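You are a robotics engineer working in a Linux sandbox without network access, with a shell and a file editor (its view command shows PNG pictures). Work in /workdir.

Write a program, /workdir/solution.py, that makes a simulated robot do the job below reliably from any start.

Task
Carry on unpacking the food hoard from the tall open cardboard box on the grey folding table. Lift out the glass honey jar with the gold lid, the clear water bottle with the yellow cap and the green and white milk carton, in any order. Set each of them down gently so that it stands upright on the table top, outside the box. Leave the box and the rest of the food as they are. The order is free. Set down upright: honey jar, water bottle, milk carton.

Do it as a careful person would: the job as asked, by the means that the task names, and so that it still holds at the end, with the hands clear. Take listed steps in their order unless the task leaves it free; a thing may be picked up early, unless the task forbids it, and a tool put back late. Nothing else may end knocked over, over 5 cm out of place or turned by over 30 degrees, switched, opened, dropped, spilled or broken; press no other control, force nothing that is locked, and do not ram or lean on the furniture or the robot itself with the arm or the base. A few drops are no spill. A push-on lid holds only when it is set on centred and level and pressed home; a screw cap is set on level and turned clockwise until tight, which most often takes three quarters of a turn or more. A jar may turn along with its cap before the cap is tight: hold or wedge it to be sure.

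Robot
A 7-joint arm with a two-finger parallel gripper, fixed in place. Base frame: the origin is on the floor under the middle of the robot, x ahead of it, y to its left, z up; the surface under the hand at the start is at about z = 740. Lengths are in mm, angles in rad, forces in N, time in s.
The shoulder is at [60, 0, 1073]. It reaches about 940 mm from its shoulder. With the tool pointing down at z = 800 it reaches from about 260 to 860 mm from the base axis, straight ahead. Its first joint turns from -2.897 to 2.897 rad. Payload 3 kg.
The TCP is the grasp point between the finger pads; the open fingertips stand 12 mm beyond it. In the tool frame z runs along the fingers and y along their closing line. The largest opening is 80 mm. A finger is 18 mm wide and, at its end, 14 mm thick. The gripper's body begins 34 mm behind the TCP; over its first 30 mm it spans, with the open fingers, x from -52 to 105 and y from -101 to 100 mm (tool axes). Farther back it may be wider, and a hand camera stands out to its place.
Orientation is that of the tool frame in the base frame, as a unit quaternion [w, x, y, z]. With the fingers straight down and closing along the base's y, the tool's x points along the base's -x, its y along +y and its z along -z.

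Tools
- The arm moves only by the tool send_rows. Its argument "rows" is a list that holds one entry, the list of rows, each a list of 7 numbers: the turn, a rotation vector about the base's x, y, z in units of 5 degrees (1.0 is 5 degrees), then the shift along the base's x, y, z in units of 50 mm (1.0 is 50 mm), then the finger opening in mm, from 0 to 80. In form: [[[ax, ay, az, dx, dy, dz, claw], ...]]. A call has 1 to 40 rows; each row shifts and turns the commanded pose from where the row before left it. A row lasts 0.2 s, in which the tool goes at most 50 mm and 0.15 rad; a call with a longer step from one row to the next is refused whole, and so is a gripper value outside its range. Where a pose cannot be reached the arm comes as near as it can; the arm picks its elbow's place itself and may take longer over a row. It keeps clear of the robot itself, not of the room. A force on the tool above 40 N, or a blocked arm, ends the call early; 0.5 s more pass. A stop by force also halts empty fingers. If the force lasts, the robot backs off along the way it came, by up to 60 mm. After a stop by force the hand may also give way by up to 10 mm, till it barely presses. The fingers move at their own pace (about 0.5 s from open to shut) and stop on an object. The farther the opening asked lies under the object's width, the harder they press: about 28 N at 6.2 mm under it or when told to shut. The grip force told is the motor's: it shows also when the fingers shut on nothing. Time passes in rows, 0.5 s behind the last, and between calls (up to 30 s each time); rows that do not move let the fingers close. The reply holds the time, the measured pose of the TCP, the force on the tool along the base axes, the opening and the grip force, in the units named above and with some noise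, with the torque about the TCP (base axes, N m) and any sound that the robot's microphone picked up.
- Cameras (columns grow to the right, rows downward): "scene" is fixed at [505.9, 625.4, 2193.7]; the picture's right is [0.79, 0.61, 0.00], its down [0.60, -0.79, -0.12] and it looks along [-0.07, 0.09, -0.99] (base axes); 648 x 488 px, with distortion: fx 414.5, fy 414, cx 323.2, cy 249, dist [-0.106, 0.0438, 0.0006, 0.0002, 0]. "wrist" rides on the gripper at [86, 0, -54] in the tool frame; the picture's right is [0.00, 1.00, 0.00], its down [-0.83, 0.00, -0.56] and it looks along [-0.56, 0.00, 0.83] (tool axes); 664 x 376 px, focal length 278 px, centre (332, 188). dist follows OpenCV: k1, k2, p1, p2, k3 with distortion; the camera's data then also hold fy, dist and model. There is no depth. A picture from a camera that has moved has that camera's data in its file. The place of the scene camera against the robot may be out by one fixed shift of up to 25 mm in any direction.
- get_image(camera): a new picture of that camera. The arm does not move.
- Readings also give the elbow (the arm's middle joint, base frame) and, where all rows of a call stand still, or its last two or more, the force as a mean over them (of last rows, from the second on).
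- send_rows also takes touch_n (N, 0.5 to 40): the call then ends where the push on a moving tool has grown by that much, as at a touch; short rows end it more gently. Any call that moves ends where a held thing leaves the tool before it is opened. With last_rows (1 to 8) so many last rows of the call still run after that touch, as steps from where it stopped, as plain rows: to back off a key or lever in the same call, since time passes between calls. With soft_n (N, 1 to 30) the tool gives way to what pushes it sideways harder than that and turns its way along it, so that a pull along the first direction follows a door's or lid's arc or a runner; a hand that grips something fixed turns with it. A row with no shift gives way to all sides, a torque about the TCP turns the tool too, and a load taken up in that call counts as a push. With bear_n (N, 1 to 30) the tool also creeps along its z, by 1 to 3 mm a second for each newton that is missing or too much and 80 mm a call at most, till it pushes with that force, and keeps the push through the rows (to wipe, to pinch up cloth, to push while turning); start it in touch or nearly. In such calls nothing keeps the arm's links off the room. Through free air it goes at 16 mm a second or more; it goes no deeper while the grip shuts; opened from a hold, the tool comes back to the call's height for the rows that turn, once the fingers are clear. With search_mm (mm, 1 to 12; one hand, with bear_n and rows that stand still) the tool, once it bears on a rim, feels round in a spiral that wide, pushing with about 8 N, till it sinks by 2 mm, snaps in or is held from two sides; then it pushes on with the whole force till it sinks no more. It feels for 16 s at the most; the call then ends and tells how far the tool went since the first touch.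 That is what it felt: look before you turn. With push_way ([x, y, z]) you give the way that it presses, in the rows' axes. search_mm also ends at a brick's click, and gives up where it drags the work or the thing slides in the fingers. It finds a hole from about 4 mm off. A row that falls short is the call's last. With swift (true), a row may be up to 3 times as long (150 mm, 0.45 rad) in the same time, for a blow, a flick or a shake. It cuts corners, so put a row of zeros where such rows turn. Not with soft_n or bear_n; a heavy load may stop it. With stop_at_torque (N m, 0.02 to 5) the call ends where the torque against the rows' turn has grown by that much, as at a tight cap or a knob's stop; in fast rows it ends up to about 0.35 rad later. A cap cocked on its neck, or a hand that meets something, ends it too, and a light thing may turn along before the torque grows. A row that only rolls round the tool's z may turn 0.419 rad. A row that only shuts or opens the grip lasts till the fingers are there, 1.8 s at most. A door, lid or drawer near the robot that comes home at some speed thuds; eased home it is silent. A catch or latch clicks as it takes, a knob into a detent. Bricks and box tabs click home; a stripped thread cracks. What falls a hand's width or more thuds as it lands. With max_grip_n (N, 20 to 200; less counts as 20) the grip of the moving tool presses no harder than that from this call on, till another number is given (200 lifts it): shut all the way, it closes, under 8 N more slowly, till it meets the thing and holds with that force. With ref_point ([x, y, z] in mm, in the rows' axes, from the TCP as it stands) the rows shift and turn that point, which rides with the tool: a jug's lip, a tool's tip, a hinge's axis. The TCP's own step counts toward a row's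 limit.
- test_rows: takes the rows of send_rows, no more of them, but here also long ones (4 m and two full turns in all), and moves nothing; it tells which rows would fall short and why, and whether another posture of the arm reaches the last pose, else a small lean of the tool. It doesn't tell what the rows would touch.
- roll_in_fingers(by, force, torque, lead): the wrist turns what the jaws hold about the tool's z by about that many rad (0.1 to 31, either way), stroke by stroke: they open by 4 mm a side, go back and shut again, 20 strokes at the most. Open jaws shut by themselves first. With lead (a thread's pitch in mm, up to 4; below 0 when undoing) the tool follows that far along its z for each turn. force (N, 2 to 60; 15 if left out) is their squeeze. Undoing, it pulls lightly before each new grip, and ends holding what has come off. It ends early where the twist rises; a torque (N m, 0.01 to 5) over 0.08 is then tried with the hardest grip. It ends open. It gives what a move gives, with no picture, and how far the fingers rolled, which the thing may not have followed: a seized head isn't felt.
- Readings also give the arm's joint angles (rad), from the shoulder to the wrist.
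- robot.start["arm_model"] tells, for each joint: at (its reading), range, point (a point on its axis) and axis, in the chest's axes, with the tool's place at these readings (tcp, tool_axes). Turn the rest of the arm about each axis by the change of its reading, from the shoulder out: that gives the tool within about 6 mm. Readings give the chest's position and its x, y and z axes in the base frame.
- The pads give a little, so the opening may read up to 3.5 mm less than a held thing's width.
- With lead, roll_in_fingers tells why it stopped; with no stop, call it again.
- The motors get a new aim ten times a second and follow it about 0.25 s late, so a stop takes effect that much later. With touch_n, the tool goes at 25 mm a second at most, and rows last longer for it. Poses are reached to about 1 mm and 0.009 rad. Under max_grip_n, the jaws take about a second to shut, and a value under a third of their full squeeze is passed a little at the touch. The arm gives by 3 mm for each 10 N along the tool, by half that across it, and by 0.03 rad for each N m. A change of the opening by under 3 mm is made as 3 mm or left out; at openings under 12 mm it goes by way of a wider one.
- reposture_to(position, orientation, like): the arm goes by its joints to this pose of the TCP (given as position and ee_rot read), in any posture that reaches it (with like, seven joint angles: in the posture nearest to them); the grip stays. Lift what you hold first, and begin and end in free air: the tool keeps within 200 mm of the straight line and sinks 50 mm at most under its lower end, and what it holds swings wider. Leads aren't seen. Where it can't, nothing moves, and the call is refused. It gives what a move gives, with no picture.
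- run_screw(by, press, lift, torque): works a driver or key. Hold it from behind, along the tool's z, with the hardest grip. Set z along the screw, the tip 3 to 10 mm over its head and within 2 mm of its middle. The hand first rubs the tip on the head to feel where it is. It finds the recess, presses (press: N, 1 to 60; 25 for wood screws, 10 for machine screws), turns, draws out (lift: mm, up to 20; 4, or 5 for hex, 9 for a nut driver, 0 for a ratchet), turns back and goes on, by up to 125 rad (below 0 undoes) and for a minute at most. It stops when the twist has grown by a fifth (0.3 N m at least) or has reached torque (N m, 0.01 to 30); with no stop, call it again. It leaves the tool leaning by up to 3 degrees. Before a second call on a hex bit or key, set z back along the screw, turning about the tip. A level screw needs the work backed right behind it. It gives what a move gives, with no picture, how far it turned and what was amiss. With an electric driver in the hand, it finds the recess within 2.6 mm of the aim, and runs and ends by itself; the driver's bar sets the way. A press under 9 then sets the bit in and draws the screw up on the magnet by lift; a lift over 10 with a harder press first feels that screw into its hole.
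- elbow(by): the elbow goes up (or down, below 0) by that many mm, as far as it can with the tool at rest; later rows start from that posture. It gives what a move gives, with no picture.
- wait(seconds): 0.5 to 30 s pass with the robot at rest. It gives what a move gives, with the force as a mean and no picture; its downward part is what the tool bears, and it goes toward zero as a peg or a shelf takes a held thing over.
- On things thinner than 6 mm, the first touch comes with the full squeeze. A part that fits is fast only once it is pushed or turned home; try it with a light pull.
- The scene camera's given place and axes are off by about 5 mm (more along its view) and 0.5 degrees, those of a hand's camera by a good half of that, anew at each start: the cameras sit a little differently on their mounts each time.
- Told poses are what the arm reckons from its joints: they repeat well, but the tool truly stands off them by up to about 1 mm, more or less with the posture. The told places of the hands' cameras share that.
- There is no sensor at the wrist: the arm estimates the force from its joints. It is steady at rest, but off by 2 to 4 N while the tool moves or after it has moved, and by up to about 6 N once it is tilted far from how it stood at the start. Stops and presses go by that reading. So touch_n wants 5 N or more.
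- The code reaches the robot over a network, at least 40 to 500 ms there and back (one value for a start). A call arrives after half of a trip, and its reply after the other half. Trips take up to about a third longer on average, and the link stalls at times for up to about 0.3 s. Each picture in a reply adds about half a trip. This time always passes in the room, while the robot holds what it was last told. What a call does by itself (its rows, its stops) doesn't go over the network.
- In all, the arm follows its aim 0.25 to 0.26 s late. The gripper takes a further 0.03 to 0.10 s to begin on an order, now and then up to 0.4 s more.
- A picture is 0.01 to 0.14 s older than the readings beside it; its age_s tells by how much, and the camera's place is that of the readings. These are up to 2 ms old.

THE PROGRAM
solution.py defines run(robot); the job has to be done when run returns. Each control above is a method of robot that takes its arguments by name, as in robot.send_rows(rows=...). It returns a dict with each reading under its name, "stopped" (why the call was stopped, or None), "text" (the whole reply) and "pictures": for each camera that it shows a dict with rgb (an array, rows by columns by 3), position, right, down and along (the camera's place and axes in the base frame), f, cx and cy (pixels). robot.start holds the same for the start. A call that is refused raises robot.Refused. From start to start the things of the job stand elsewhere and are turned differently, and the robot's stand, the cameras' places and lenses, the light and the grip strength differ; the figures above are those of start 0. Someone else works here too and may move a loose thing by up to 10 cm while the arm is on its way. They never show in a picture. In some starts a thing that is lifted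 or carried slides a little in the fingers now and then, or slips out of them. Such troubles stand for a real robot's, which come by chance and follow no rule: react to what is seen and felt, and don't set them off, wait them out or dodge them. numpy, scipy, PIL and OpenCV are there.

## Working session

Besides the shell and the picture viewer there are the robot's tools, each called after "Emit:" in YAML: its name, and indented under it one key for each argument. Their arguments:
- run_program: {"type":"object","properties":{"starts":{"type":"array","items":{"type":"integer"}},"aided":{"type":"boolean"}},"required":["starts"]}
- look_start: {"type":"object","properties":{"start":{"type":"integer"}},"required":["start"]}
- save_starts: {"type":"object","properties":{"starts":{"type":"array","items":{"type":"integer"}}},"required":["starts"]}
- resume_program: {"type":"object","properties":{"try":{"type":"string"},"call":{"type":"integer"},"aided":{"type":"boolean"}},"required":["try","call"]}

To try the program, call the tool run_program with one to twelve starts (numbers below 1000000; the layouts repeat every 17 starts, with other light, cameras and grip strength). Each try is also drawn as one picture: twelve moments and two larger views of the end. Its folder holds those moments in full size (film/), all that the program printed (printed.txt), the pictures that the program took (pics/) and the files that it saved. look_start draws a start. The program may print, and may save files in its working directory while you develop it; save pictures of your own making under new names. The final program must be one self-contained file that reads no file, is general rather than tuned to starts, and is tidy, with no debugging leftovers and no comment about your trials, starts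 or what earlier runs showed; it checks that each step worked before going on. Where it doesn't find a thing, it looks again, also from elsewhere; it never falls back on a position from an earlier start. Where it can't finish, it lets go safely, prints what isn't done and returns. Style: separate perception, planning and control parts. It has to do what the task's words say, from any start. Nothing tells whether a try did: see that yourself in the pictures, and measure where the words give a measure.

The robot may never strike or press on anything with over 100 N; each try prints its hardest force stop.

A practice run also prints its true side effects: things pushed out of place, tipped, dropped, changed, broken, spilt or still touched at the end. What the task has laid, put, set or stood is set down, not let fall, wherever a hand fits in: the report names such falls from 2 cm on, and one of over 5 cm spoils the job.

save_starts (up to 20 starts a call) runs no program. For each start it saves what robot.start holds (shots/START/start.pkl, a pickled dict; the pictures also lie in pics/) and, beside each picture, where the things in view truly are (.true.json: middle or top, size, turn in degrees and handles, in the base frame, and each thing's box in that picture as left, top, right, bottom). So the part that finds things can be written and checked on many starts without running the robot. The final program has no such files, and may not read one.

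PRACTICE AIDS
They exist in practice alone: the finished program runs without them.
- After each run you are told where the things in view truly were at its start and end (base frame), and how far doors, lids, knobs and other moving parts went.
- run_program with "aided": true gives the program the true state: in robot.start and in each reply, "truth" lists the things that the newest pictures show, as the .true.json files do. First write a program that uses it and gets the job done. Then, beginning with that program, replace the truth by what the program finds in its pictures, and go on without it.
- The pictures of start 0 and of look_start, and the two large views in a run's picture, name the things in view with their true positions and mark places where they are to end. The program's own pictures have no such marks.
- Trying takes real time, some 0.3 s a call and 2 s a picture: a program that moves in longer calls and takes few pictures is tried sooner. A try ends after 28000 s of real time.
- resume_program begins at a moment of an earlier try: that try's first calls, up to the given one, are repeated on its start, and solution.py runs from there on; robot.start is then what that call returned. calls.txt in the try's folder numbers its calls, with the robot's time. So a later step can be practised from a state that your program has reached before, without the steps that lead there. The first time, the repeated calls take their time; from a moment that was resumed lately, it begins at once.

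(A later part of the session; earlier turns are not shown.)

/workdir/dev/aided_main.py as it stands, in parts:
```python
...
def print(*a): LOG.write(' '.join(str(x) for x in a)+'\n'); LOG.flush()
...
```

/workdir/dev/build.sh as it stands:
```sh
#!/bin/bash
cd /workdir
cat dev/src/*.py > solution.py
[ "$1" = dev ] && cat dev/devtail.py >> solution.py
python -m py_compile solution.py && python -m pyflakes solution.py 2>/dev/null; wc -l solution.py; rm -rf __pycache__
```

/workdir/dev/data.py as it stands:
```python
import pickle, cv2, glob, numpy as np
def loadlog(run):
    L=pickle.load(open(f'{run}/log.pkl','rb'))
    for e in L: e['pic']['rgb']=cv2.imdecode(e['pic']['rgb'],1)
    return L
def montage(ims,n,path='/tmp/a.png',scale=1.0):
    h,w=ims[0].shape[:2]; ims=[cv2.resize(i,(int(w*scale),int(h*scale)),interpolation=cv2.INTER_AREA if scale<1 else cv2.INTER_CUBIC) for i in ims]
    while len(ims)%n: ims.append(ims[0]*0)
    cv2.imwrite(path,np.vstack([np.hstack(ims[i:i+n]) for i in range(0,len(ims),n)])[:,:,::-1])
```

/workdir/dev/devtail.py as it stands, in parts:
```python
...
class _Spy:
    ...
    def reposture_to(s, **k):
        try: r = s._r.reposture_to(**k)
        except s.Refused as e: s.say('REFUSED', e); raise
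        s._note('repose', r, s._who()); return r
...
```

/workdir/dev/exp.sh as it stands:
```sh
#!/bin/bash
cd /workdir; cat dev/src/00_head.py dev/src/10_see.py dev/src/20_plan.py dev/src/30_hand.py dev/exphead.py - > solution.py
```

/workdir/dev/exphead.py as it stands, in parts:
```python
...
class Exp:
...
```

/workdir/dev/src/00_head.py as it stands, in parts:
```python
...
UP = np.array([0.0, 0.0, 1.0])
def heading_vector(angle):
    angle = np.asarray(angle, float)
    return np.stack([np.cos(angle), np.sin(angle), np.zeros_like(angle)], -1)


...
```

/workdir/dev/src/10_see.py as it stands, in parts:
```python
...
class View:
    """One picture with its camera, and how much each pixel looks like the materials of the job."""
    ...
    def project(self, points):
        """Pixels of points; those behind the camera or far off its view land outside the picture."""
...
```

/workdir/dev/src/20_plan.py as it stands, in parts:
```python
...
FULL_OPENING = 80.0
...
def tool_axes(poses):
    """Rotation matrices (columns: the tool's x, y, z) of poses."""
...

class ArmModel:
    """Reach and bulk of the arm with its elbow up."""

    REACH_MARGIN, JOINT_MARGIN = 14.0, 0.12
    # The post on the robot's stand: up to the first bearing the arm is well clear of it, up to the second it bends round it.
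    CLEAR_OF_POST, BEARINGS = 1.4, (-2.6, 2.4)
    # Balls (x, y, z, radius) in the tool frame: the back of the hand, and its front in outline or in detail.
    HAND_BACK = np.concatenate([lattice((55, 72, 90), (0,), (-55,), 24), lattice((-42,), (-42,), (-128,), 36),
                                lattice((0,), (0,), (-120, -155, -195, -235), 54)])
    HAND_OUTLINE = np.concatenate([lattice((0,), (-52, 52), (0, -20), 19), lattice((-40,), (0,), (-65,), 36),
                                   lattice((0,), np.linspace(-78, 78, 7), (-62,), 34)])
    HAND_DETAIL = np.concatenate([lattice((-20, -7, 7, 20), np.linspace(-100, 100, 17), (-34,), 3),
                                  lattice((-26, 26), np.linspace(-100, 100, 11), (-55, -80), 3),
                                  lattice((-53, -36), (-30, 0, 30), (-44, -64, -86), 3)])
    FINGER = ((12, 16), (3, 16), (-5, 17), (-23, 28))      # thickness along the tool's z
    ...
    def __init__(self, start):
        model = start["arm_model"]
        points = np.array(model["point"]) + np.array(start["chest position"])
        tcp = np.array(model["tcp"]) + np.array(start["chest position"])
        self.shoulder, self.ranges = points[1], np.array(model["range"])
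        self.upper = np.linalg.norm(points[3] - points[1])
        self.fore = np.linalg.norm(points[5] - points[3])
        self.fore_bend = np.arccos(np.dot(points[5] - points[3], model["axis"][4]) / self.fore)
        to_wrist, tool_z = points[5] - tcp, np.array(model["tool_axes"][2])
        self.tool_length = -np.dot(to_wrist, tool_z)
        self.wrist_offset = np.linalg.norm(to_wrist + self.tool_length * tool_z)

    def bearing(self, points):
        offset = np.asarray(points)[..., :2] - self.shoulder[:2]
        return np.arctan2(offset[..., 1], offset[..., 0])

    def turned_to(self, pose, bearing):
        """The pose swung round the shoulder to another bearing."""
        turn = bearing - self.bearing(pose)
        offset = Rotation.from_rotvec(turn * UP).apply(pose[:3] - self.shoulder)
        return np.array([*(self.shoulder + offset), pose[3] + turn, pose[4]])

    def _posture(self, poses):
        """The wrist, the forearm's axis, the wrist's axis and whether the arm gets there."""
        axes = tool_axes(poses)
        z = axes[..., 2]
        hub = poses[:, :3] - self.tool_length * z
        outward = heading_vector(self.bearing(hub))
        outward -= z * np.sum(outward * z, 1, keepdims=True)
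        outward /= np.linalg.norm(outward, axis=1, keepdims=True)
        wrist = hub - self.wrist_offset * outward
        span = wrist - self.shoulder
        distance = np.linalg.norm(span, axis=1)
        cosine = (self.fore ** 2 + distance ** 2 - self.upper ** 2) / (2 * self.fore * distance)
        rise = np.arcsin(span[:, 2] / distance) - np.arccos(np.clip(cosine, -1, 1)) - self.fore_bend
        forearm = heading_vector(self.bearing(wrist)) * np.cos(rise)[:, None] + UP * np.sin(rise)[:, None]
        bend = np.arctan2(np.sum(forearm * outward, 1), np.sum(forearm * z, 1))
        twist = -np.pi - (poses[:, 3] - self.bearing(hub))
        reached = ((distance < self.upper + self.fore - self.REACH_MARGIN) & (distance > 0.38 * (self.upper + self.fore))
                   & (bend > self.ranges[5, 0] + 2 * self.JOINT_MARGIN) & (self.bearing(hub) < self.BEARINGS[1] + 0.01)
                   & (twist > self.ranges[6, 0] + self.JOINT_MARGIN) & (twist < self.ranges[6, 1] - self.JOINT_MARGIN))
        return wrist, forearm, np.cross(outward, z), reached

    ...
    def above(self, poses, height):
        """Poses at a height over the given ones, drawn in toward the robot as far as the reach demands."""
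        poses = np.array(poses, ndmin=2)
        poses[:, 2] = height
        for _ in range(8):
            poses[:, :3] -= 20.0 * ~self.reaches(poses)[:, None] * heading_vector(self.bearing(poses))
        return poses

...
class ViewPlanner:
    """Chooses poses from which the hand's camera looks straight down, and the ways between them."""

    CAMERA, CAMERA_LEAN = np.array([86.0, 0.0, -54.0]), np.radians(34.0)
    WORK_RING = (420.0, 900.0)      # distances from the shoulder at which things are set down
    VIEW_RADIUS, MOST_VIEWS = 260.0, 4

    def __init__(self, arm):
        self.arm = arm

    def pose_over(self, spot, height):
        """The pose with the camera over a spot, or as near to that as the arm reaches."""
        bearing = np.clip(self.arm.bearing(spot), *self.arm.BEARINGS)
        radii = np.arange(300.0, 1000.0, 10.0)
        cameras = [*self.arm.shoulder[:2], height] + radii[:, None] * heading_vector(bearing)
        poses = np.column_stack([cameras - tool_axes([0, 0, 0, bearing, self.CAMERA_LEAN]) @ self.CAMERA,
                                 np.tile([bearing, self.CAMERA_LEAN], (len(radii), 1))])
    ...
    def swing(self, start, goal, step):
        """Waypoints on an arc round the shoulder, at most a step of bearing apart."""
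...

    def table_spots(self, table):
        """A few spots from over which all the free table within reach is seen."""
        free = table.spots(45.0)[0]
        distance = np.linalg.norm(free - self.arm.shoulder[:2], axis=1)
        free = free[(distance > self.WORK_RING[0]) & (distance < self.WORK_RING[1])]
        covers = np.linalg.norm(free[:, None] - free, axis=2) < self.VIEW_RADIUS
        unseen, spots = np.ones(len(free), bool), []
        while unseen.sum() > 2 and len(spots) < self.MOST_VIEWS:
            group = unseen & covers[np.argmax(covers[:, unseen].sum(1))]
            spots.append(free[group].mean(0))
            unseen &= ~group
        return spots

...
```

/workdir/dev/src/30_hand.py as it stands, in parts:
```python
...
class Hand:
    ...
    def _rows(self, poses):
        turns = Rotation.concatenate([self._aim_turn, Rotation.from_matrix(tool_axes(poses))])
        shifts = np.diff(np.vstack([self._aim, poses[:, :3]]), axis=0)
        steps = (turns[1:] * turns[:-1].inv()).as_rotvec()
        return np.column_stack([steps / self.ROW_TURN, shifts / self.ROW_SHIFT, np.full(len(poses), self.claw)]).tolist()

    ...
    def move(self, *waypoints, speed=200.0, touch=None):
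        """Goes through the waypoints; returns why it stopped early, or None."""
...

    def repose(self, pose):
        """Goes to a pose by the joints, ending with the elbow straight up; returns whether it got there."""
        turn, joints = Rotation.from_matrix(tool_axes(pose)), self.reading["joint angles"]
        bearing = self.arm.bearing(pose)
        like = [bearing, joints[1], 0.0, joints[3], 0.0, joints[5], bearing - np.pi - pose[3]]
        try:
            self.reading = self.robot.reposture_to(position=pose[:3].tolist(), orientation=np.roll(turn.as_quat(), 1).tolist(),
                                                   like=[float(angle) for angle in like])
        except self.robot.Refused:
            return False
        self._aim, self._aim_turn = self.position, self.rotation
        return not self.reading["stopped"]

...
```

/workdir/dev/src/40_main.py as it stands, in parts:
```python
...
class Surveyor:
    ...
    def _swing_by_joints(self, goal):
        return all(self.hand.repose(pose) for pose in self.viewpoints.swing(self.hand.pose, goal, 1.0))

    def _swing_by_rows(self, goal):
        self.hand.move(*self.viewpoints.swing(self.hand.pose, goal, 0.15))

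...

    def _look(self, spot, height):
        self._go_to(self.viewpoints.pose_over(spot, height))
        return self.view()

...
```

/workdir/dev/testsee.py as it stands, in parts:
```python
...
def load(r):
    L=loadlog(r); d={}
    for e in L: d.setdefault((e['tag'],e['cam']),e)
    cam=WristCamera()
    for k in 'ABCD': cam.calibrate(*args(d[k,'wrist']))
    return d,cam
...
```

Emit:
run_program:
  starts: [5]
  aided: true

```text
start 5: the program ran to its end; ended at 1 s after 9 calls; force stops 0; side effects: none; picture: runs/024_start5/film.png
truly, at the start (base frame, mm): honey jar middle [411.0, 587.0, 1011.0], turned -135.0 degrees; folding table top [590.0, 739.0, 740.0], turned -135.0 degrees; water bottle middle [508.0, 518.0, 960.0], turned -135.0 degrees; long life milk carton middle [528.0, 441.0, 955.0], turned -135.0 degrees; tuck flap middle [300.0, 386.0, 1047.0], turned to 3.0 degrees (shut 0.0, open 90.0); lid middle [528.0, 441.0, 1054.0], turned -135.0 degrees; cardboard box lid middle [356.0, 433.0, 1029.0], turned to 180.1 degrees (shut 0.0, open 180.0); lid middle [508.0, 518.0, 1063.0], turned -135.0 degrees; lid middle [411.0, 587.0, 1056.0], turned -135.0 degrees
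truly, at the end (base frame, mm): honey jar middle [411.0, 587.0, 1011.0], turned -135.0 degrees; folding table top [590.0, 739.0, 740.0], turned -135.0 degrees; water bottle middle [508.0, 518.0, 960.0], turned -135.0 degrees; long life milk carton middle [528.0, 441.0, 955.0], turned -135.0 degrees; tuck flap middle [300.0, 386.0, 1047.0], turned to 3.0 degrees (shut 0.0, open 90.0); lid middle [528.0, 441.0, 1054.0], turned -135.0 degrees; cardboard box lid middle [356.0, 433.0, 1029.0], turned to 180.1 degrees (shut 0.0, open 180.0); lid middle [508.0, 518.0, 1063.0], turned -135.0 degrees; lid middle [411.0, 587.0, 1056.0], turned -135.0 degrees
truly, parts that move: tuck flap turns from 0 (shut) to 90 (open) degrees: 3 at the start, 3 to 3 on the way, 3 at the end; cardboard box lid turns from 0 (shut) to 180 (open) degrees: 180.1 at the start, 180.1 to 180.1 on the way, 180.1 at the end
[ 350.  480. 1500.] 1.5 it found no way there; nothing moved
[ 350.  480. 1500.] 1.2 it found no way there; nothing moved
[ 350.  480. 1500.] 0.9 it found no way there; nothing moved
[ 480.  150. 1500.] 1.5 it found no way there; nothing moved
[ 480.  150. 1500.] 1.2 it found no way there; nothing moved
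[ 480.  150. 1500.] 0.9 it found no way there; nothing moved
[ 330. -250. 1500.] 1.5 it found no way there; nothing moved
[ 330. -250. 1500.] 1.2 it found no way there; nothing moved
[ 330. -250. 1500.] 0.9 it found no way there; nothing moved
```

```bash
cd /workdir; cat > /tmp/q.py <<'E'
import sys; sys.path.insert(0,'dev')
from replay import *
ims=[]
for n in (87,219,104,185,2,155):
    st=pickle.load(open(f'shots/{n}/start.pkl','rb')); v=View(st['pictures']['scene']); im=(255*(st['pictures']['scene']['rgb']/255.)**0.55).astype(np.uint8).copy()
    p=v.project([-175,185,1350]); x0=int(np.clip(p[0]-110,0,648-220)); y0=int(np.clip(p[1]-110,0,488-220))
    print(n,x0,y0,v.position,st['joint angles'])
    ims.append(cv2.resize(im[y0:y0+220,x0:x0+220],None,fx=2,fy=2,interpolation=cv2.INTER_CUBIC))
montage(ims,3,scale=1.0)
E
python /tmp/q.py
```

```text
87 0 21 [ 220.2  737.2 2118.4] [0.864, -0.768, 0.911, 1.862, 0.595, 1.773, 1.749]
219 428 0 [-499.8  989.4 2127.4] [1.0, -0.387, 0.475, 1.93, 0.175, 1.559, 1.44]
104 394 268 [-190.8  682.2 2218.4] [0.775, -0.175, 0.01, 1.981, 0.002, 1.335, 0.784]
185 428 244 [-439.9  545.6 2112.8] [0.981, -0.344, 0.031, 2.08, 0.01, 1.403, 1.009]
2 0 268 [-131.7  742.7 2179.1] [1.34, -0.038, 0.03, 1.639, 0.002, 1.543, 1.37]
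155 0 263 [  -9.4  717.8 2198.8] [0.843, -0.552, 0.026, 2.353, 0.014, 1.34, 0.86]
```

View /tmp/a.png

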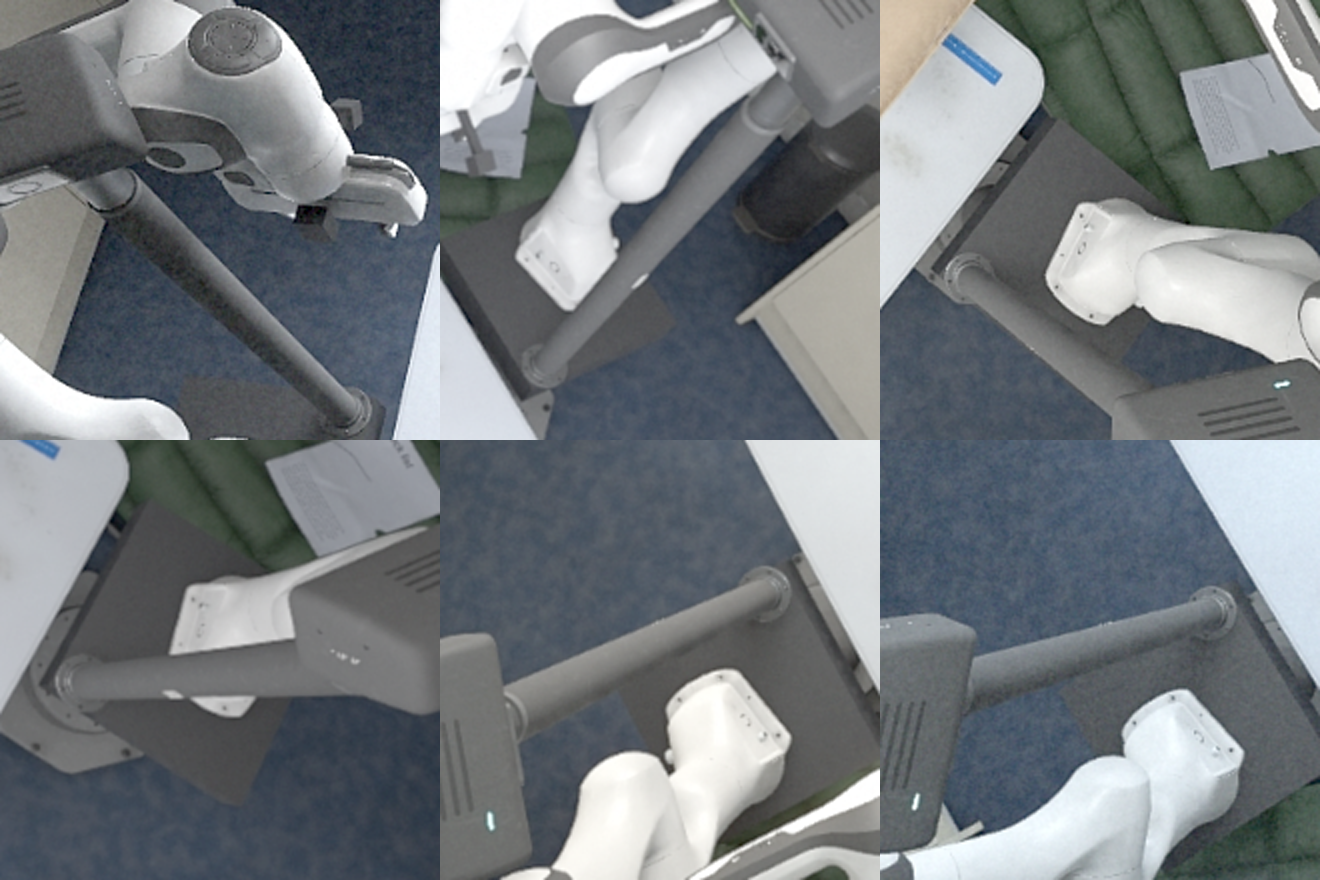

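```bash
cd /workdir; cat > /tmp/q.py <<'E'
import sys; sys.path.insert(0,'dev')
from replay import *
off={87:(0,21,0,0),219:(428,0,440,0),104:(394,268,880,0),185:(428,244,0,440),2:(0,268,440,440),155:(0,263,880,440)}
def ray(n,px):
    x0,y0,a,b=off[n]; px=(x0+(px[0]-a)/2,y0+(px[1]-b)/2)
    v=View(pickle.load(open(f'shots/{n}/start.pkl','rb'))['pictures']['scene']); x=cv2.undistortPoints(np.array([[px]],float),np.array([[v.focal[0],0,v.middle[0]],[0,v.focal[1],v.middle[1]],[0,0,1]]),v.distortion)[0,0]
    d=np.array([*x,1])@v.axes; return v.position,d/np.linalg.norm(d)
def tri(*a):
    rs=[ray(*x) for x in a]
    A=sum(np.eye(3)-np.outer(d,d) for p,d in rs); b=sum((np.eye(3)-np.outer(d,d))@p for p,d in rs); x=np.linalg.solve(A,b); return x,[round(np.linalg.norm(np.cross(x-p,d))) for p,d in rs]
print('collar',tri((87,(115,193)),(219,(763,115)),(2,(505,712))))
print('foot',tri((87,(350,412)),(219,(545,366)),(2,(768,593)),(104,(968,278)),(185,(78,683)),(155,(1213,612))))
print('led',tri((104,(1282,384)),(2,(490,820)),(155,(916,801))))
print('corner top',tri((87,(112,95)),(185,(300,598)),(104,(1125,398)),(2,(480,642)),(155,(955,628))))
E
python /tmp/q.py
```

```text
collar (array([-172.4,  165.9, 1414.6]), [6, 6, 7])
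foot (array([-168.9,  162.7,  728.9]), [13, 8, 11, 15, 5, 11])
led (array([ -86.7,  183.5, 1526.7]), [18, 23, 6])
corner top (array([-189.3,  272.9, 1543. ]), [28, 10, 20, 37, 16])
```

```bash
cd /workdir; cat > dev/fk.py <<'E'
import numpy as np, pickle
from scipy.spatial.transform import Rotation
_st=pickle.load(open('/workdir/shots/0/start.pkl','rb')); _m=_st['arm_model']; _c=np.array(_st['chest position'])
def fk(q):
    P=np.array(_m['point']+[_m['tcp']],float)+_c; A=np.array(_m['axis']+list(_m['tool_axes']),float)
    for i in range(7):
        R=Rotation.from_rotvec(A[i]*(q[i]-_m['at'][i])); P[i+1:]=P[i]+R.apply(P[i+1:]-P[i]); A[i+1:]=R.apply(A[i+1:])
    return P,A
E
cat > /tmp/q.py <<'E'
import sys; sys.path.insert(0,'dev')
from replay import *
from fk import fk
ims=[]
for n in (87,49,253,121):
    st=pickle.load(open(f'shots/{n}/start.pkl','rb')); v=View(st['pictures']['scene']); im=(255*(st['pictures']['scene']['rgb']/255.)**0.55).astype(np.uint8).copy()
    P,A=fk(st['joint angles']); print(n,st['elbow'],P[[3,4,5,6,7]],A[4])
    cv2.polylines(im,[v.project(P).astype(np.int32)],False,(255,0,0)); ims.append(im)
montage(ims,2)
for q in ([-0.15,-1.31,0.98,1.75,1.17,2.08,1.55],[-0.12,-1.54,0.84,2.04,1.16,2.19,1.25],[2.39,-0.33,0.01,2.08,0.01,0.79,-3.15],[0.29,0.37,2.03,1.87,-0.51,0.88,-2.82],[0.96,1.1,2.16,1.93,-1.29,1.43,-2.43]):
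    P,A=fk(q); print(q,P[[3,4,5,7]].tolist() and P[[3,5,7]].round(), A[4])
E
python /tmp/q.py
```

```text
87 [-108.0, -96.9, 1335.0] [[-108.4  -96.9 1335.4]
 [-217.5  251.8 1479.7]
 [-217.5  251.8 1479.7]
 [-232.9  338.5 1372.7]
 [-233.   338.5 1272.7]] [-0.2  1.   0.2]
49 [-34.0, -94.1, 1370.9] [[ -34.4  -94.2 1371.1]
 [-182.9  269.1 1389. ]
 [-182.9  269.1 1389. ]
 [-209.3  352.8 1281.8]
 [-209.4  352.6 1181.8]] [-0.3  0.9 -0.1]
253 [-151.0, -67.1, 1312.9] [[-151.4  -67.1 1312.6]
 [-292.1  285.7 1412.9]
 [-292.1  285.7 1412.9]
 [-312.1  371.5 1305.9]
 [-312.1  371.6 1205.9]] [-0.2  1.   0.1]
121 [-109.0, -71.1, 1344.0] [[-108.8  -70.6 1343.4]
 [-150.9  294.1 1483.2]
 [-150.9  294.1 1483.2]
 [-150.5  382.2 1376.2]
 [-150.4  382.3 1276.2]] [0.  1.  0.2]
[-0.15, -1.31, 0.98, 1.75, 1.17, 2.08, 1.55] [[-220.  112. 1199.]
 [-128.  427. 1413.]
 [ -87.  504. 1206.]] [0.4 0.8 0.5]
[-0.12, -1.54, 0.84, 2.04, 1.16, 2.19, 1.25] [[-244.   99. 1138.]
 [-104.  367. 1388.]
 [ -45.  433. 1181.]] [0.5 0.6 0.6]
[2.39, -0.33, 0.01, 2.08, 0.01, 0.79, -3.15] [[  77.  -17. 1399.]
 [-212.  248. 1411.]
 [-352.  376. 1291.]] [-0.7  0.7 -0.2]
[0.29, 0.37, 2.03, 1.87, -0.51, 0.88, -2.82] [[ 116.   94. 1381.]
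 [-151.  380. 1412.]
 [-275.  520. 1286.]] [-0.7  0.7 -0.1]
[0.96, 1.1, 2.16, 1.93, -1.29, 1.43, -2.43] [[ 154.  253. 1257.]
 [-197.  316. 1423.]
 [-362.  390. 1290.]] [-1.  -0.   0.3]
```

View /tmp/a.png

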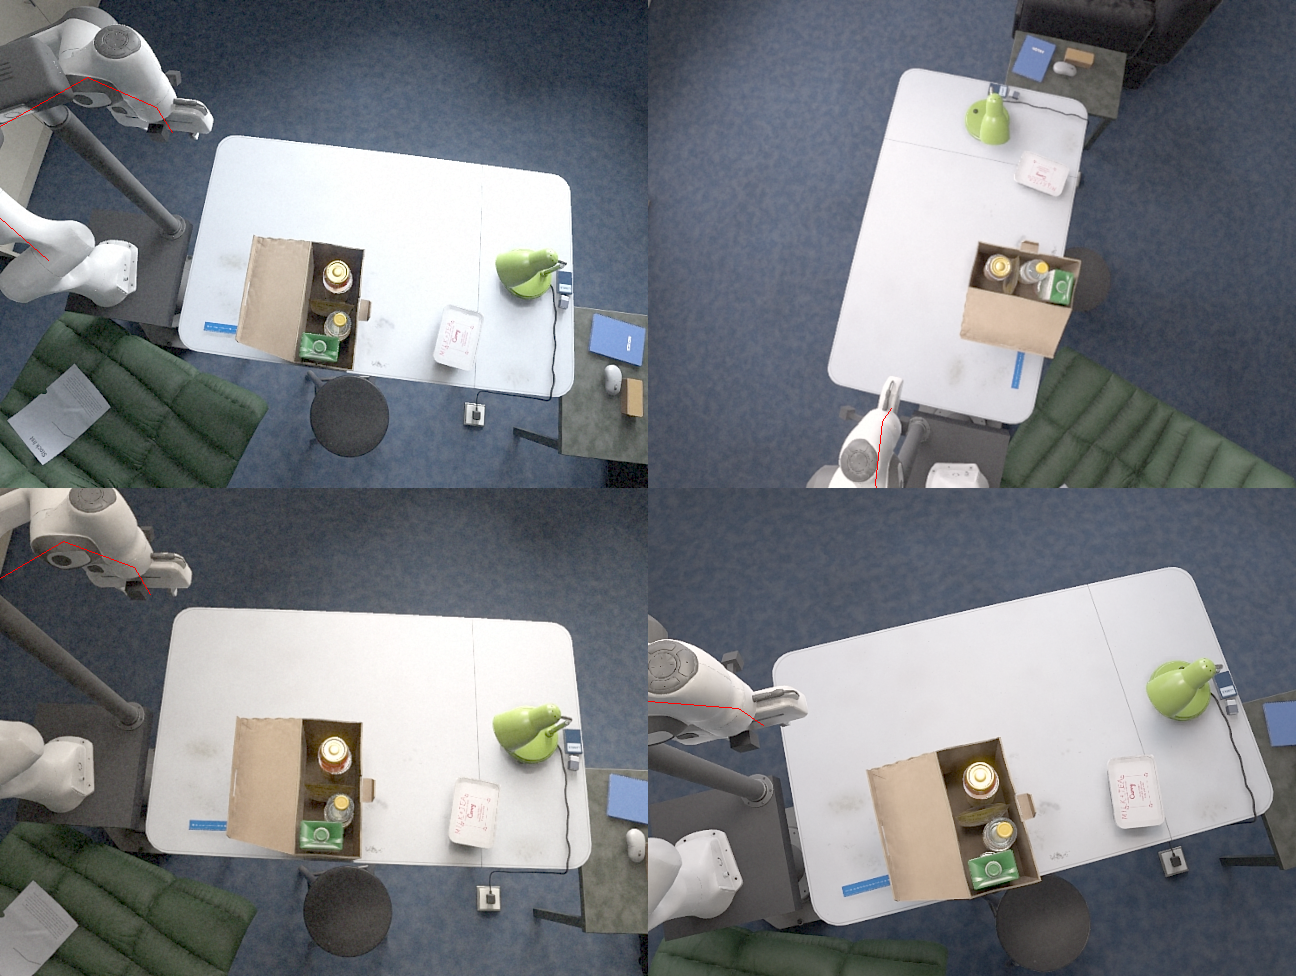

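```bash
cd /workdir; cat > /tmp/q.py <<'E'
import sys; sys.path.insert(0,'dev')
from fk import *
for q2,q4,L in ((-0.35,0.75,1.57),(-0.5,0.9,1.57),(-0.6,1.0,1.57),(-0.6,1.0,1.2),(-0.7,1.1,1.57),(-0.8,1.2,1.57)):
    P,A=fk([0,q2,0,q4,0,np.pi-q2-q4-L,-np.pi]); print(q2,q4,L,(P[[3,5,6,7]]-[60,0,0])[:,[0,2]].round().tolist())
E
python /tmp/q.py;  dev/exp.sh <<'E'
def run(robot):
    e=Exp(robot); h=e.h; arm=e.arm; vp=ViewPlanner(arm); np.set_printoptions(precision=2)
    def rp(pose,tag):
        ok=h.repose(pose); print(tag,ok,np.round(h.reading['joint angles'],2),h.reading['time_s'],h.reading['stopped']); return ok
    p=h.pose; b=arm.bearing(p)
    way=np.array(vp.swing(p,arm.turned_to(p,1.4),0.15))
    print(robot.test_rows(rows=[h._rows(way)]).keys(), robot.test_rows(rows=[h._rows(way)])['text'][:200])
    tw=p[3]-b
    def at(b,r,z,tw,lean): return np.array([60+r*np.cos(b),r*np.sin(b),z,b+tw,lean])
    rp(at(2.75,560,1290,0,0.59),'behind')
    rp(at(2.75,430,1600,0,1.0),'half')
    rp(at(2.75,230,1820,0,1.57),'up')
    rp(at(1.4,230,1820,0,1.57),'over')
    rp(at(1.4,560,1290,0,0.59),'down')
E
```

```text
-0.35 0.75 1.57 [[-31.0, 1398.0], [43.0, 1784.0], [150.0, 1872.0], [250.0, 1872.0]]
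-0.5 0.9 1.57 [[-79.0, 1390.0], [-6.0, 1776.0], [102.0, 1864.0], [202.0, 1864.0]]
-0.6 1.0 1.57 [[-110.0, 1380.0], [-37.0, 1766.0], [70.0, 1854.0], [170.0, 1854.0]]
-0.6 1.0 1.2 [[-110.0, 1380.0], [-37.0, 1766.0], [95.0, 1809.0], [188.0, 1773.0]]
-0.7 1.1 1.57 [[-140.0, 1368.0], [-67.0, 1754.0], [40.0, 1842.0], [140.0, 1842.0]]
-0.8 1.2 1.57 [[-169.0, 1352.0], [-96.0, 1738.0], [12.0, 1826.0], [112.0, 1826.0]]
```

Emit:
run_program:
  starts: [49,253,121,19]
  aided: true

```text
start 49: the program ran to its end; ended at 15 s after 7 calls; force stops 0; side effects: none; picture: runs/025_start49/film.png
truly, at the start (base frame, mm): honey jar middle [-12.0, 778.0, 1011.0], turned -90.0 degrees; folding table top [-155.0, 890.0, 740.0], turned -90.0 degrees; water bottle middle [105.0, 798.0, 960.0], turned -90.0 degrees; long life milk carton middle [173.0, 758.0, 955.0], turned -90.0 degrees; tuck flap middle [51.0, 558.0, 1047.0], turned to 3.0 degrees (shut 0.0, open 90.0); cardboard box lid middle [58.0, 631.0, 1029.0], turned to 180.1 degrees (shut 0.0, open 180.0)
truly, at the end (base frame, mm): honey jar middle [-12.0, 778.0, 1011.0], turned -90.0 degrees; folding table top [-155.0, 890.0, 740.0], turned -90.0 degrees; water bottle middle [105.0, 798.0, 960.0], turned -90.0 degrees; long life milk carton middle [173.0, 758.0, 955.0], turned -90.0 degrees; tuck flap middle [51.0, 558.0, 1047.0], turned to 3.0 degrees (shut 0.0, open 90.0); cardboard box lid middle [58.0, 631.0, 1029.0], turned to 180.1 degrees (shut 0.0, open 180.0); lid middle [173.0, 758.0, 1054.0], turned -90.0 degrees; lid middle [105.0, 798.0, 1063.0], turned -90.0 degrees; lid middle [-12.0, 778.0, 1056.0], turned -90.0 degrees; locking tongue middle [65.0, 871.0, 1017.0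], turned to -6.0 degrees (shut 0.0, open 60.0); locking tab middle [65.0, 859.0, 1001.0], turned to -0.0 degrees (shut 0.0, open 90.0)
truly, parts that move: tuck flap turns from 0 (shut) to 90 (open) degrees: 3 at the start, 3 to 3 on the way, 3 at the end; cardboard box lid turns from 0 (shut) to 180 (open) degrees: 180.1 at the start, 180.1 to 180.1 on the way, 180.1 at the end; locking tongue turns from 0 (shut) to 60 (open) degrees: -6 at the start, -6 to -6 on the way, -6 at the end; locking tab turns from 0 (shut) to 90 (open) degrees: -0 at the start, -0 to -0 on the way, -0 at the end
dict_keys(['stopped', 'text', 'would fall short', 'truth', 'pictures']) would fall short: row 4, 5, 6 (row 4: the arm would meet the robot's body; short by 18.0 mm and 0.035 rad; another posture of the arm reaches the last pose)
behind True [ 2.58 -0.32  0.15  2.06  0.09  0.81 -3.2 ] 7.7 None
half True [ 2.58 -0.55  0.09  1.63  0.12  1.06 -3.21] 9.1 None
up True [ 2.57 -0.67  0.03  1.29  0.19  0.96 -3.23] 10.5 None
over True [ 1.41 -0.67  0.    1.29 -0.01  0.95 -3.13] 13.1 None
down True [ 2.12 -0.4  -0.6   2.06 -0.36  0.84 -2.9 ] 15.3 None

start 253: the program ran to its end; ended at 17 s after 7 calls; force stops 0; side effects: none; picture: runs/025_start253/film.png
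truly, at the start (base frame, mm): honey jar middle [-12.0, 778.0, 1011.0], turned -90.0 degrees; folding table top [-155.0, 890.0, 740.0], turned -90.0 degrees; water bottle middle [105.0, 798.0, 960.0], turned -90.0 degrees; long life milk carton middle [174.0, 758.0, 955.0], turned -90.0 degrees; tuck flap middle [51.0, 558.0, 1047.0], turned to 3.0 degrees (shut 0.0, open 90.0)
truly, at the end (base frame, mm): honey jar middle [-12.0, 778.0, 1011.0], turned -90.0 degrees; folding table top [-155.0, 890.0, 740.0], turned -90.0 degrees; water bottle middle [105.0, 798.0, 960.0], turned -90.0 degrees; long life milk carton middle [174.0, 758.0, 955.0], turned -90.0 degrees; tuck flap middle [51.0, 558.0, 1047.0], turned to 3.0 degrees (shut 0.0, open 90.0); cardboard box lid middle [58.0, 631.0, 1029.0], turned to 180.1 degrees (shut 0.0, open 180.0); lid middle [174.0, 758.0, 1054.0], turned -90.0 degrees; lid middle [105.0, 798.0, 1063.0], turned -90.0 degrees; lid middle [-12.0, 778.0, 1056.0], turned -90.0 degrees; locking tongue middle [65.0, 871.0, 1017.0], turned to -6.0 degrees (shut 0.0, open 60.0); locking tab middle [65.0, 859.0, 1001.0], turned to -0.0 degrees (shut 0.0, open 90.0)
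truly, parts that move: tuck flap turns from 0 (shut) to 90 (open) degrees: 3 at the start, 3 to 3 on the way, 3 at the end; cardboard box lid turns from 0 (shut) to 180 (open) degrees: 180.1 at the start, 180.1 to 180.1 on the way, 180.1 at the end; locking tongue turns from 0 (shut) to 60 (open) degrees: -6 at the start, -6 to -6 on the way, -6 at the end; locking tab turns from 0 (shut) to 90 (open) degrees: -0 at the start, -0 to -0 on the way, -0 at the end
dict_keys(['stopped', 'text', 'would fall short', 'truth', 'pictures']) would fall short: row 4, 5, 6, 7 (row 4: the arm would meet the robot's body; short by 24.0 mm and 0.052 rad; another posture of the arm reaches the last pose)
behind True [ 2.68 -0.32  0.06  2.06  0.03  0.81 -3.16] 7.7 None
half True [ 2.67 -0.55  0.04  1.63  0.06  1.06 -3.17] 9.4 None
up True [ 2.65 -0.67  0.02  1.29  0.11  0.96 -3.2 ] 11.5 None
over True [ 1.41 -0.67 -0.    1.29 -0.01  0.96 -3.14] 15.1 None
down True [ 2.11 -0.4  -0.6   2.05 -0.36  0.85 -2.9 ] 17.3 None

start 121: the program ran to its end; ended at 15 s after 7 calls; force stops 0; side effects: none; picture: runs/025_start121/film.png
truly, at the start (base frame, mm): honey jar middle [-12.0, 737.0, 1011.0], turned -90.0 degrees; folding table top [-155.0, 890.0, 740.0], turned -90.0 degrees; water bottle middle [105.0, 757.0, 960.0], turned -90.0 degrees; long life milk carton middle [174.0, 717.0, 955.0], turned -90.0 degrees; tuck flap middle [51.0, 517.0, 1047.0], turned to 3.0 degrees (shut 0.0, open 90.0); cardboard box lid middle [58.0, 590.0, 1029.0], turned to 180.1 degrees (shut 0.0, open 180.0); lid middle [-12.0, 737.0, 1056.0], turned -90.0 degrees
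truly, at the end (base frame, mm): honey jar middle [-12.0, 737.0, 1011.0], turned -90.0 degrees; folding table top [-155.0, 890.0, 740.0], turned -90.0 degrees; water bottle middle [105.0, 757.0, 960.0], turned -90.0 degrees; long life milk carton middle [174.0, 717.0, 955.0], turned -90.0 degrees; tuck flap middle [51.0, 517.0, 1047.0], turned to 3.0 degrees (shut 0.0, open 90.0); cardboard box lid middle [58.0, 590.0, 1029.0], turned to 180.1 degrees (shut 0.0, open 180.0); lid middle [174.0, 717.0, 1054.0], turned -90.0 degrees; lid middle [105.0, 757.0, 1063.0], turned -90.0 degrees; lid middle [-12.0, 737.0, 1056.0], turned -90.0 degrees; locking tongue middle [65.0, 830.0, 1017.0], turned to -6.0 degrees (shut 0.0, open 60.0); locking tab middle [65.0, 818.0, 1001.0], turned to -0.0 degrees (shut 0.0, open 90.0)
truly, parts that move: tuck flap turns from 0 (shut) to 90 (open) degrees: 3 at the start, 3 to 3 on the way, 3 at the end; cardboard box lid turns from 0 (shut) to 180 (open) degrees: 180.1 at the start, 180.1 to 180.1 on the way, 180.1 at the end; locking tongue turns from 0 (shut) to 60 (open) degrees: -6 at the start, -6 to -6 on the way, -6 at the end; locking tab turns from 0 (shut) to 90 (open) degrees: -0 at the start, -0 to -0 on the way, -0 at the end
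dict_keys(['stopped', 'text', 'would fall short', 'truth', 'pictures']) would fall short: row 2, 3, 4, 5 (row 2: the arm would meet the robot's body; short by 27.0 mm and 0.07 rad; another posture of the arm reaches the last pose)
behind True [ 1.87 -0.45  0.73  2.05  0.47  0.88 -3.46] 7.7 None
half False [ 1.87 -0.45  0.73  2.05  0.47  0.88 -3.46] 7.7 None
up True [ 2.22 -0.68  0.08  1.27  0.55  1.03 -3.4 ] 10.6 None
over True [ 1.45 -0.67 -0.01  1.29 -0.04  0.96 -3.12] 13.4 None
down True [ 2.11 -0.4  -0.6   2.05 -0.35  0.85 -2.9 ] 15.4 None

start 19: the program ran to its end; ended at 16 s after 7 calls; force stops 0; side effects: none; picture: runs/025_start19/film.png
truly, at the start (base frame, mm): honey jar middle [-12.0, 737.0, 1011.0], turned -90.0 degrees; folding table top [-155.0, 890.0, 740.0], turned -90.0 degrees; water bottle middle [105.0, 757.0, 960.0], turned -90.0 degrees; long life milk carton middle [174.0, 717.0, 955.0], turned -90.0 degrees; tuck flap middle [51.0, 517.0, 1047.0], turned to 3.0 degrees (shut 0.0, open 90.0); cardboard box lid middle [58.0, 590.0, 1029.0], turned to 180.1 degrees (shut 0.0, open 180.0); lid middle [-12.0, 737.0, 1056.0], turned -90.0 degrees; lid middle [105.0, 757.0, 1063.0], turned -90.0 degrees; lid middle [174.0, 717.0, 1054.0], turned -90.0 degrees; can of kidney beans middle [-13.0, 743.0, 908.0], turned 20.0 degrees; locking tab middle [65.0, 818.0, 1001.0], turned to -0.0 degrees (shut 0.0, open 90.0); locking tongue middle [65.0, 830.0, 1017.0], turned to -6.0 degrees (shut 0.0, open 60.0); tall cardboard box middle [63.0, 732.0, 885.0], turned -90.0 degrees; trail meal pouch middle [45.0, 732.0, 838.0], turned -90.0 degrees
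truly, at the end (base frame, mm): honey jar middle [-12.0, 737.0, 1011.0], turned -90.0 degrees; folding table top [-155.0, 890.0, 740.0], turned -90.0 degrees; water bottle middle [105.0, 757.0, 960.0], turned -90.0 degrees; long life milk carton middle [174.0, 717.0, 955.0], turned -90.0 degrees; tuck flap middle [51.0, 517.0, 1047.0], turned to 3.0 degrees (shut 0.0, open 90.0); cardboard box lid middle [58.0, 590.0, 1029.0], turned to 180.1 degrees (shut 0.0, open 180.0); lid middle [174.0, 717.0, 1054.0], turned -90.0 degrees; lid middle [105.0, 757.0, 1063.0], turned -90.0 degrees; lid middle [-12.0, 737.0, 1056.0], turned -90.0 degrees; locking tongue middle [65.0, 830.0, 1017.0], turned to -6.0 degrees (shut 0.0, open 60.0); locking tab middle [65.0, 818.0, 1001.0], turned to -0.0 degrees (shut 0.0, open 90.0)
truly, parts that move: tuck flap turns from 0 (shut) to 90 (open) degrees: 3 at the start, 3 to 3 on the way, 3 at the end; cardboard box lid turns from 0 (shut) to 180 (open) degrees: 180.1 at the start, 180.1 to 180.1 on the way, 180.1 at the end; locking tab turns from 0 (shut) to 90 (open) degrees: -0 at the start, -0 to -0 on the way, -0 at the end; locking tongue turns from 0 (shut) to 60 (open) degrees: -6 at the start, -6 to -6 on the way, -6 at the end
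dict_keys(['stopped', 'text', 'every row is in reach', 'truth', 'pictures']) every row is in reach
behind False [ 0.31 -0.3   1.38  1.8   0.3   1.41  1.63] 0.0 None
half True [ 2.7  -0.55  0.02  1.63  0.03  1.05 -3.16] 9.5 None
up True [ 2.68 -0.67  0.01  1.28  0.08  0.96 -3.18] 10.8 None
over True [ 1.41 -0.67 -0.    1.29 -0.    0.96 -3.14] 13.7 None
down True [ 2.11 -0.4  -0.6   2.06 -0.36  0.84 -2.89] 15.9 None
```

```bash
cd /workdir; python - <<'E'
p='dev/src/20_plan.py'; s=open(p).read()
s=s.replace('''    # The post on the robot's stand: up to the first bearing the arm is well clear of it, up to the second it bends round it.
    CLEAR_OF_POST, BEARINGS = 1.4, (-2.6, 2.4)
''','''    BEARINGS = (-2.6, 2.4)
    CLEAR_OF_POST = 1.8      # beyond this bearing the elbow has to bend round the post on the robot's stand
''')
s=s.replace('''        self.fore_bend = np.arccos(''','''        self.upper_bend = np.arccos(np.dot(points[3] - points[1], model["axis"][2]) / self.upper)
        self.fore_bend = np.arccos(''')
s=s.replace('''    def turned_to(self, pose, bearing):
        """The pose swung round the shoulder to another bearing."""
        turn = bearing - self.bearing(pose)
        offset = Rotation.from_rotvec(turn * UP).apply(pose[:3] - self.shoulder)
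        return np.array([*(self.shoulder + offset), pose[3] + turn, pose[4]])
''','''    def short_of(self, pose, bearing):
        """The pose, swung back round the shoulder if it lies beyond a bearing."""
        turn = min(bearing - self.bearing(pose), 0.0)
        offset = Rotation.from_rotvec(turn * UP).apply(pose[:3] - self.shoulder)
        return np.array([*(self.shoulder + offset), pose[3] + turn, pose[4]])

    def joints(self, pose):
        """The joint angles of a pose that leans straight away from the robot."""
        bearing, lean, offset = self.bearing(pose), pose[4], pose[:3] - self.shoulder
        out = np.hypot(*offset[:2]) - self.tool_length * np.sin(lean) - self.wrist_offset * np.cos(lean)
        up = offset[2] + self.tool_length * np.cos(lean) - self.wrist_offset * np.sin(lean)
        distance, tilt = np.hypot(out, up), np.arctan2(out, up)
        upper = tilt - corner_angle(self.upper, distance, self.fore) - self.upper_bend
        fore = tilt + corner_angle(self.fore, distance, self.upper) + self.fore_bend
        return np.array([bearing, upper, 0.0, fore - upper, 0.0, np.pi - fore - lean, bearing - np.pi - pose[3]])
''')
s=s.replace('''        cosine = (self.fore ** 2 + distance ** 2 - self.upper ** 2) / (2 * self.fore * distance)
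        rise = np.arcsin(span[:, 2] / distance) - np.arccos(np.clip(cosine, -1, 1)) - self.fore_bend
''','''        rise = np.arcsin(span[:, 2] / distance) - corner_angle(self.fore, distance, self.upper) - self.fore_bend
''')
s=s.replace('''class ArmModel:''','''def corner_angle(a, b, opposite):
    """The angle between the sides a and b of a triangle."""
    return np.arccos(np.clip((a ** 2 + b ** 2 - opposite ** 2) / (2 * a * b), -1, 1))


class ArmModel:''')
s=s.replace('''    VIEW_RADIUS, MOST_VIEWS = 260.0, 4
''','''    VIEW_RADIUS, MOST_VIEWS = 260.0, 4
    # Bearing, distance, height over the shoulder and lean: back from the post, up, and forward over its top.
    OVER_THE_POST = ((2.75, 560, 220, 0.6), (2.75, 430, 530, 1.0), (2.75, 230, 750, 1.57), (1.4, 230, 750, 1.57))
''')
s=s.replace('''    def table_spots(self, table):''','''    def over_the_post(self):
        return [np.array([*(self.arm.shoulder + distance * heading_vector(bearing) + height * UP), bearing, lean])
                for bearing, distance, height, lean in self.OVER_THE_POST]

    def table_spots(self, table):''')
open(p,'w').write(s)

p='dev/src/30_hand.py'; s=open(p).read()
s=s.replace('''        turn, joints = Rotation.from_matrix(tool_axes(pose)), self.reading["joint angles"]
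        bearing = self.arm.bearing(pose)
        like = [bearing, joints[1], 0.0, joints[3], 0.0, joints[5], bearing - np.pi - pose[3]]
        try:
            self.reading = self.robot.reposture_to(position=pose[:3].tolist(), orientation=np.roll(turn.as_quat(), 1).tolist(),
                                                   like=[float(angle) for angle in like])
''','''        orientation = np.roll(Rotation.from_matrix(tool_axes(pose)).as_quat(), 1)
        try:
            self.reading = self.robot.reposture_to(position=pose[:3].tolist(), orientation=orientation.tolist(),
                                                   like=self.arm.joints(pose).tolist())
''')
s=s.replace('''    def repose(self, pose):''','''    def can_follow(self, waypoints):
        """Whether the arm would get through the waypoints without meeting its limits or the robot's body."""
        return "would fall short" not in self.robot.test_rows(rows=[self._rows(np.array(waypoints))])

    def repose(self, pose):''')
open(p,'w').write(s)

p='dev/src/40_main.py'; s=open(p).read()
a=s.index('    def _swing_by_rows'); b=s.index('    def _look(self')
s=s[:a]+'''    def _leave_post(self):
        """Takes the arm away from the post: straight forward, or over its top if the forearm lies behind it."""
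        hand = self.hand
        way = self.viewpoints.swing(hand.pose, hand.arm.short_of(hand.pose, hand.arm.CLEAR_OF_POST - 0.4), 0.15)
        if hand.can_follow(way):
            hand.move(*way)
        else:
            for pose in self.viewpoints.over_the_post():
                hand.repose(pose)

    def _go_to(self, goal):
        """Takes the open hand up and round to a pose: by the joints while clear of the post, then by rows."""
        hand, arm = self.hand, self.hand.arm
        if hand.pose[2] < self.CLEAR_Z - 10.0 or hand.claw != FULL_OPENING:
            hand.claw = FULL_OPENING
            hand.move(arm.above(hand.pose, self.CLEAR_Z)[0] if hand.pose[2] < self.CLEAR_Z else hand.pose)
        nearest = arm.short_of(goal, arm.CLEAR_OF_POST)
        if not self._swing_by_joints(nearest):
            self._leave_post()
            self._swing_by_joints(nearest)
        if np.linalg.norm(hand.position - goal[:3]) > hand.MOST_MISS:
            hand.move(*self.viewpoints.swing(hand.pose, goal, 0.15))

'''+s[b:]
open(p,'w').write(s)
E
cat > /tmp/q.py <<'E'
import sys; sys.path.insert(0,'dev')
from replay import *
from fk import *
arm=ArmModel(pickle.load(open('shots/3/start.pkl','rb'))); vp=ViewPlanner(arm); np.set_printoptions(precision=2)
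for p in vp.over_the_post()+[vp.pose_over(np.array(s,float),z) for s in ([500,500],[300,-800],[400,0]) for z in (1280,1380)]:
    q=arm.joints(p); P,A=fk(q); print(q,P[7]-p[:3],np.abs(A[7:]-tool_axes(p).T).max().round(3))
E
python /tmp/q.py; dev/build.sh dev
```

```text
[ 2.75 -0.32  0.    2.07  0.    0.8  -3.14] [ 0.04 -0.04 -0.16] 0.0
[ 2.75 -0.54  0.    1.62  0.    1.06 -3.14] [-0.   -0.03 -0.16] 0.0
[ 2.75 -0.66  0.    1.27  0.    0.96 -3.14] [-0.02 -0.02 -0.14] 0.0
[ 1.4  -0.66  0.    1.27  0.    0.96 -3.14] [-0.02  0.02 -0.14] 0.0
[ 0.85 -0.08  0.    2.08  0.    0.55 -3.14] [-0.06 -0.03 -0.13] 0.0
[ 0.85 -0.11  0.    1.86  0.    0.8  -3.14] [-0.06 -0.02 -0.14] 0.0
[-1.28  0.47  0.    1.33  0.    0.75 -3.14] [ 0.04  0.05 -0.09] 0.0
[-1.28  0.54  0.    0.97  0.    1.04 -3.14] [ 0.04  0.03 -0.09] 0.0
[-0.   -1.14  0.    2.85  0.    0.84 -3.14] [-0.04  0.01 -0.21] 0.0
[-0.   -1.17  0.    2.59  0.    1.12 -3.14] [-0.02  0.01 -0.21] 0.0
1448 solution.py
```

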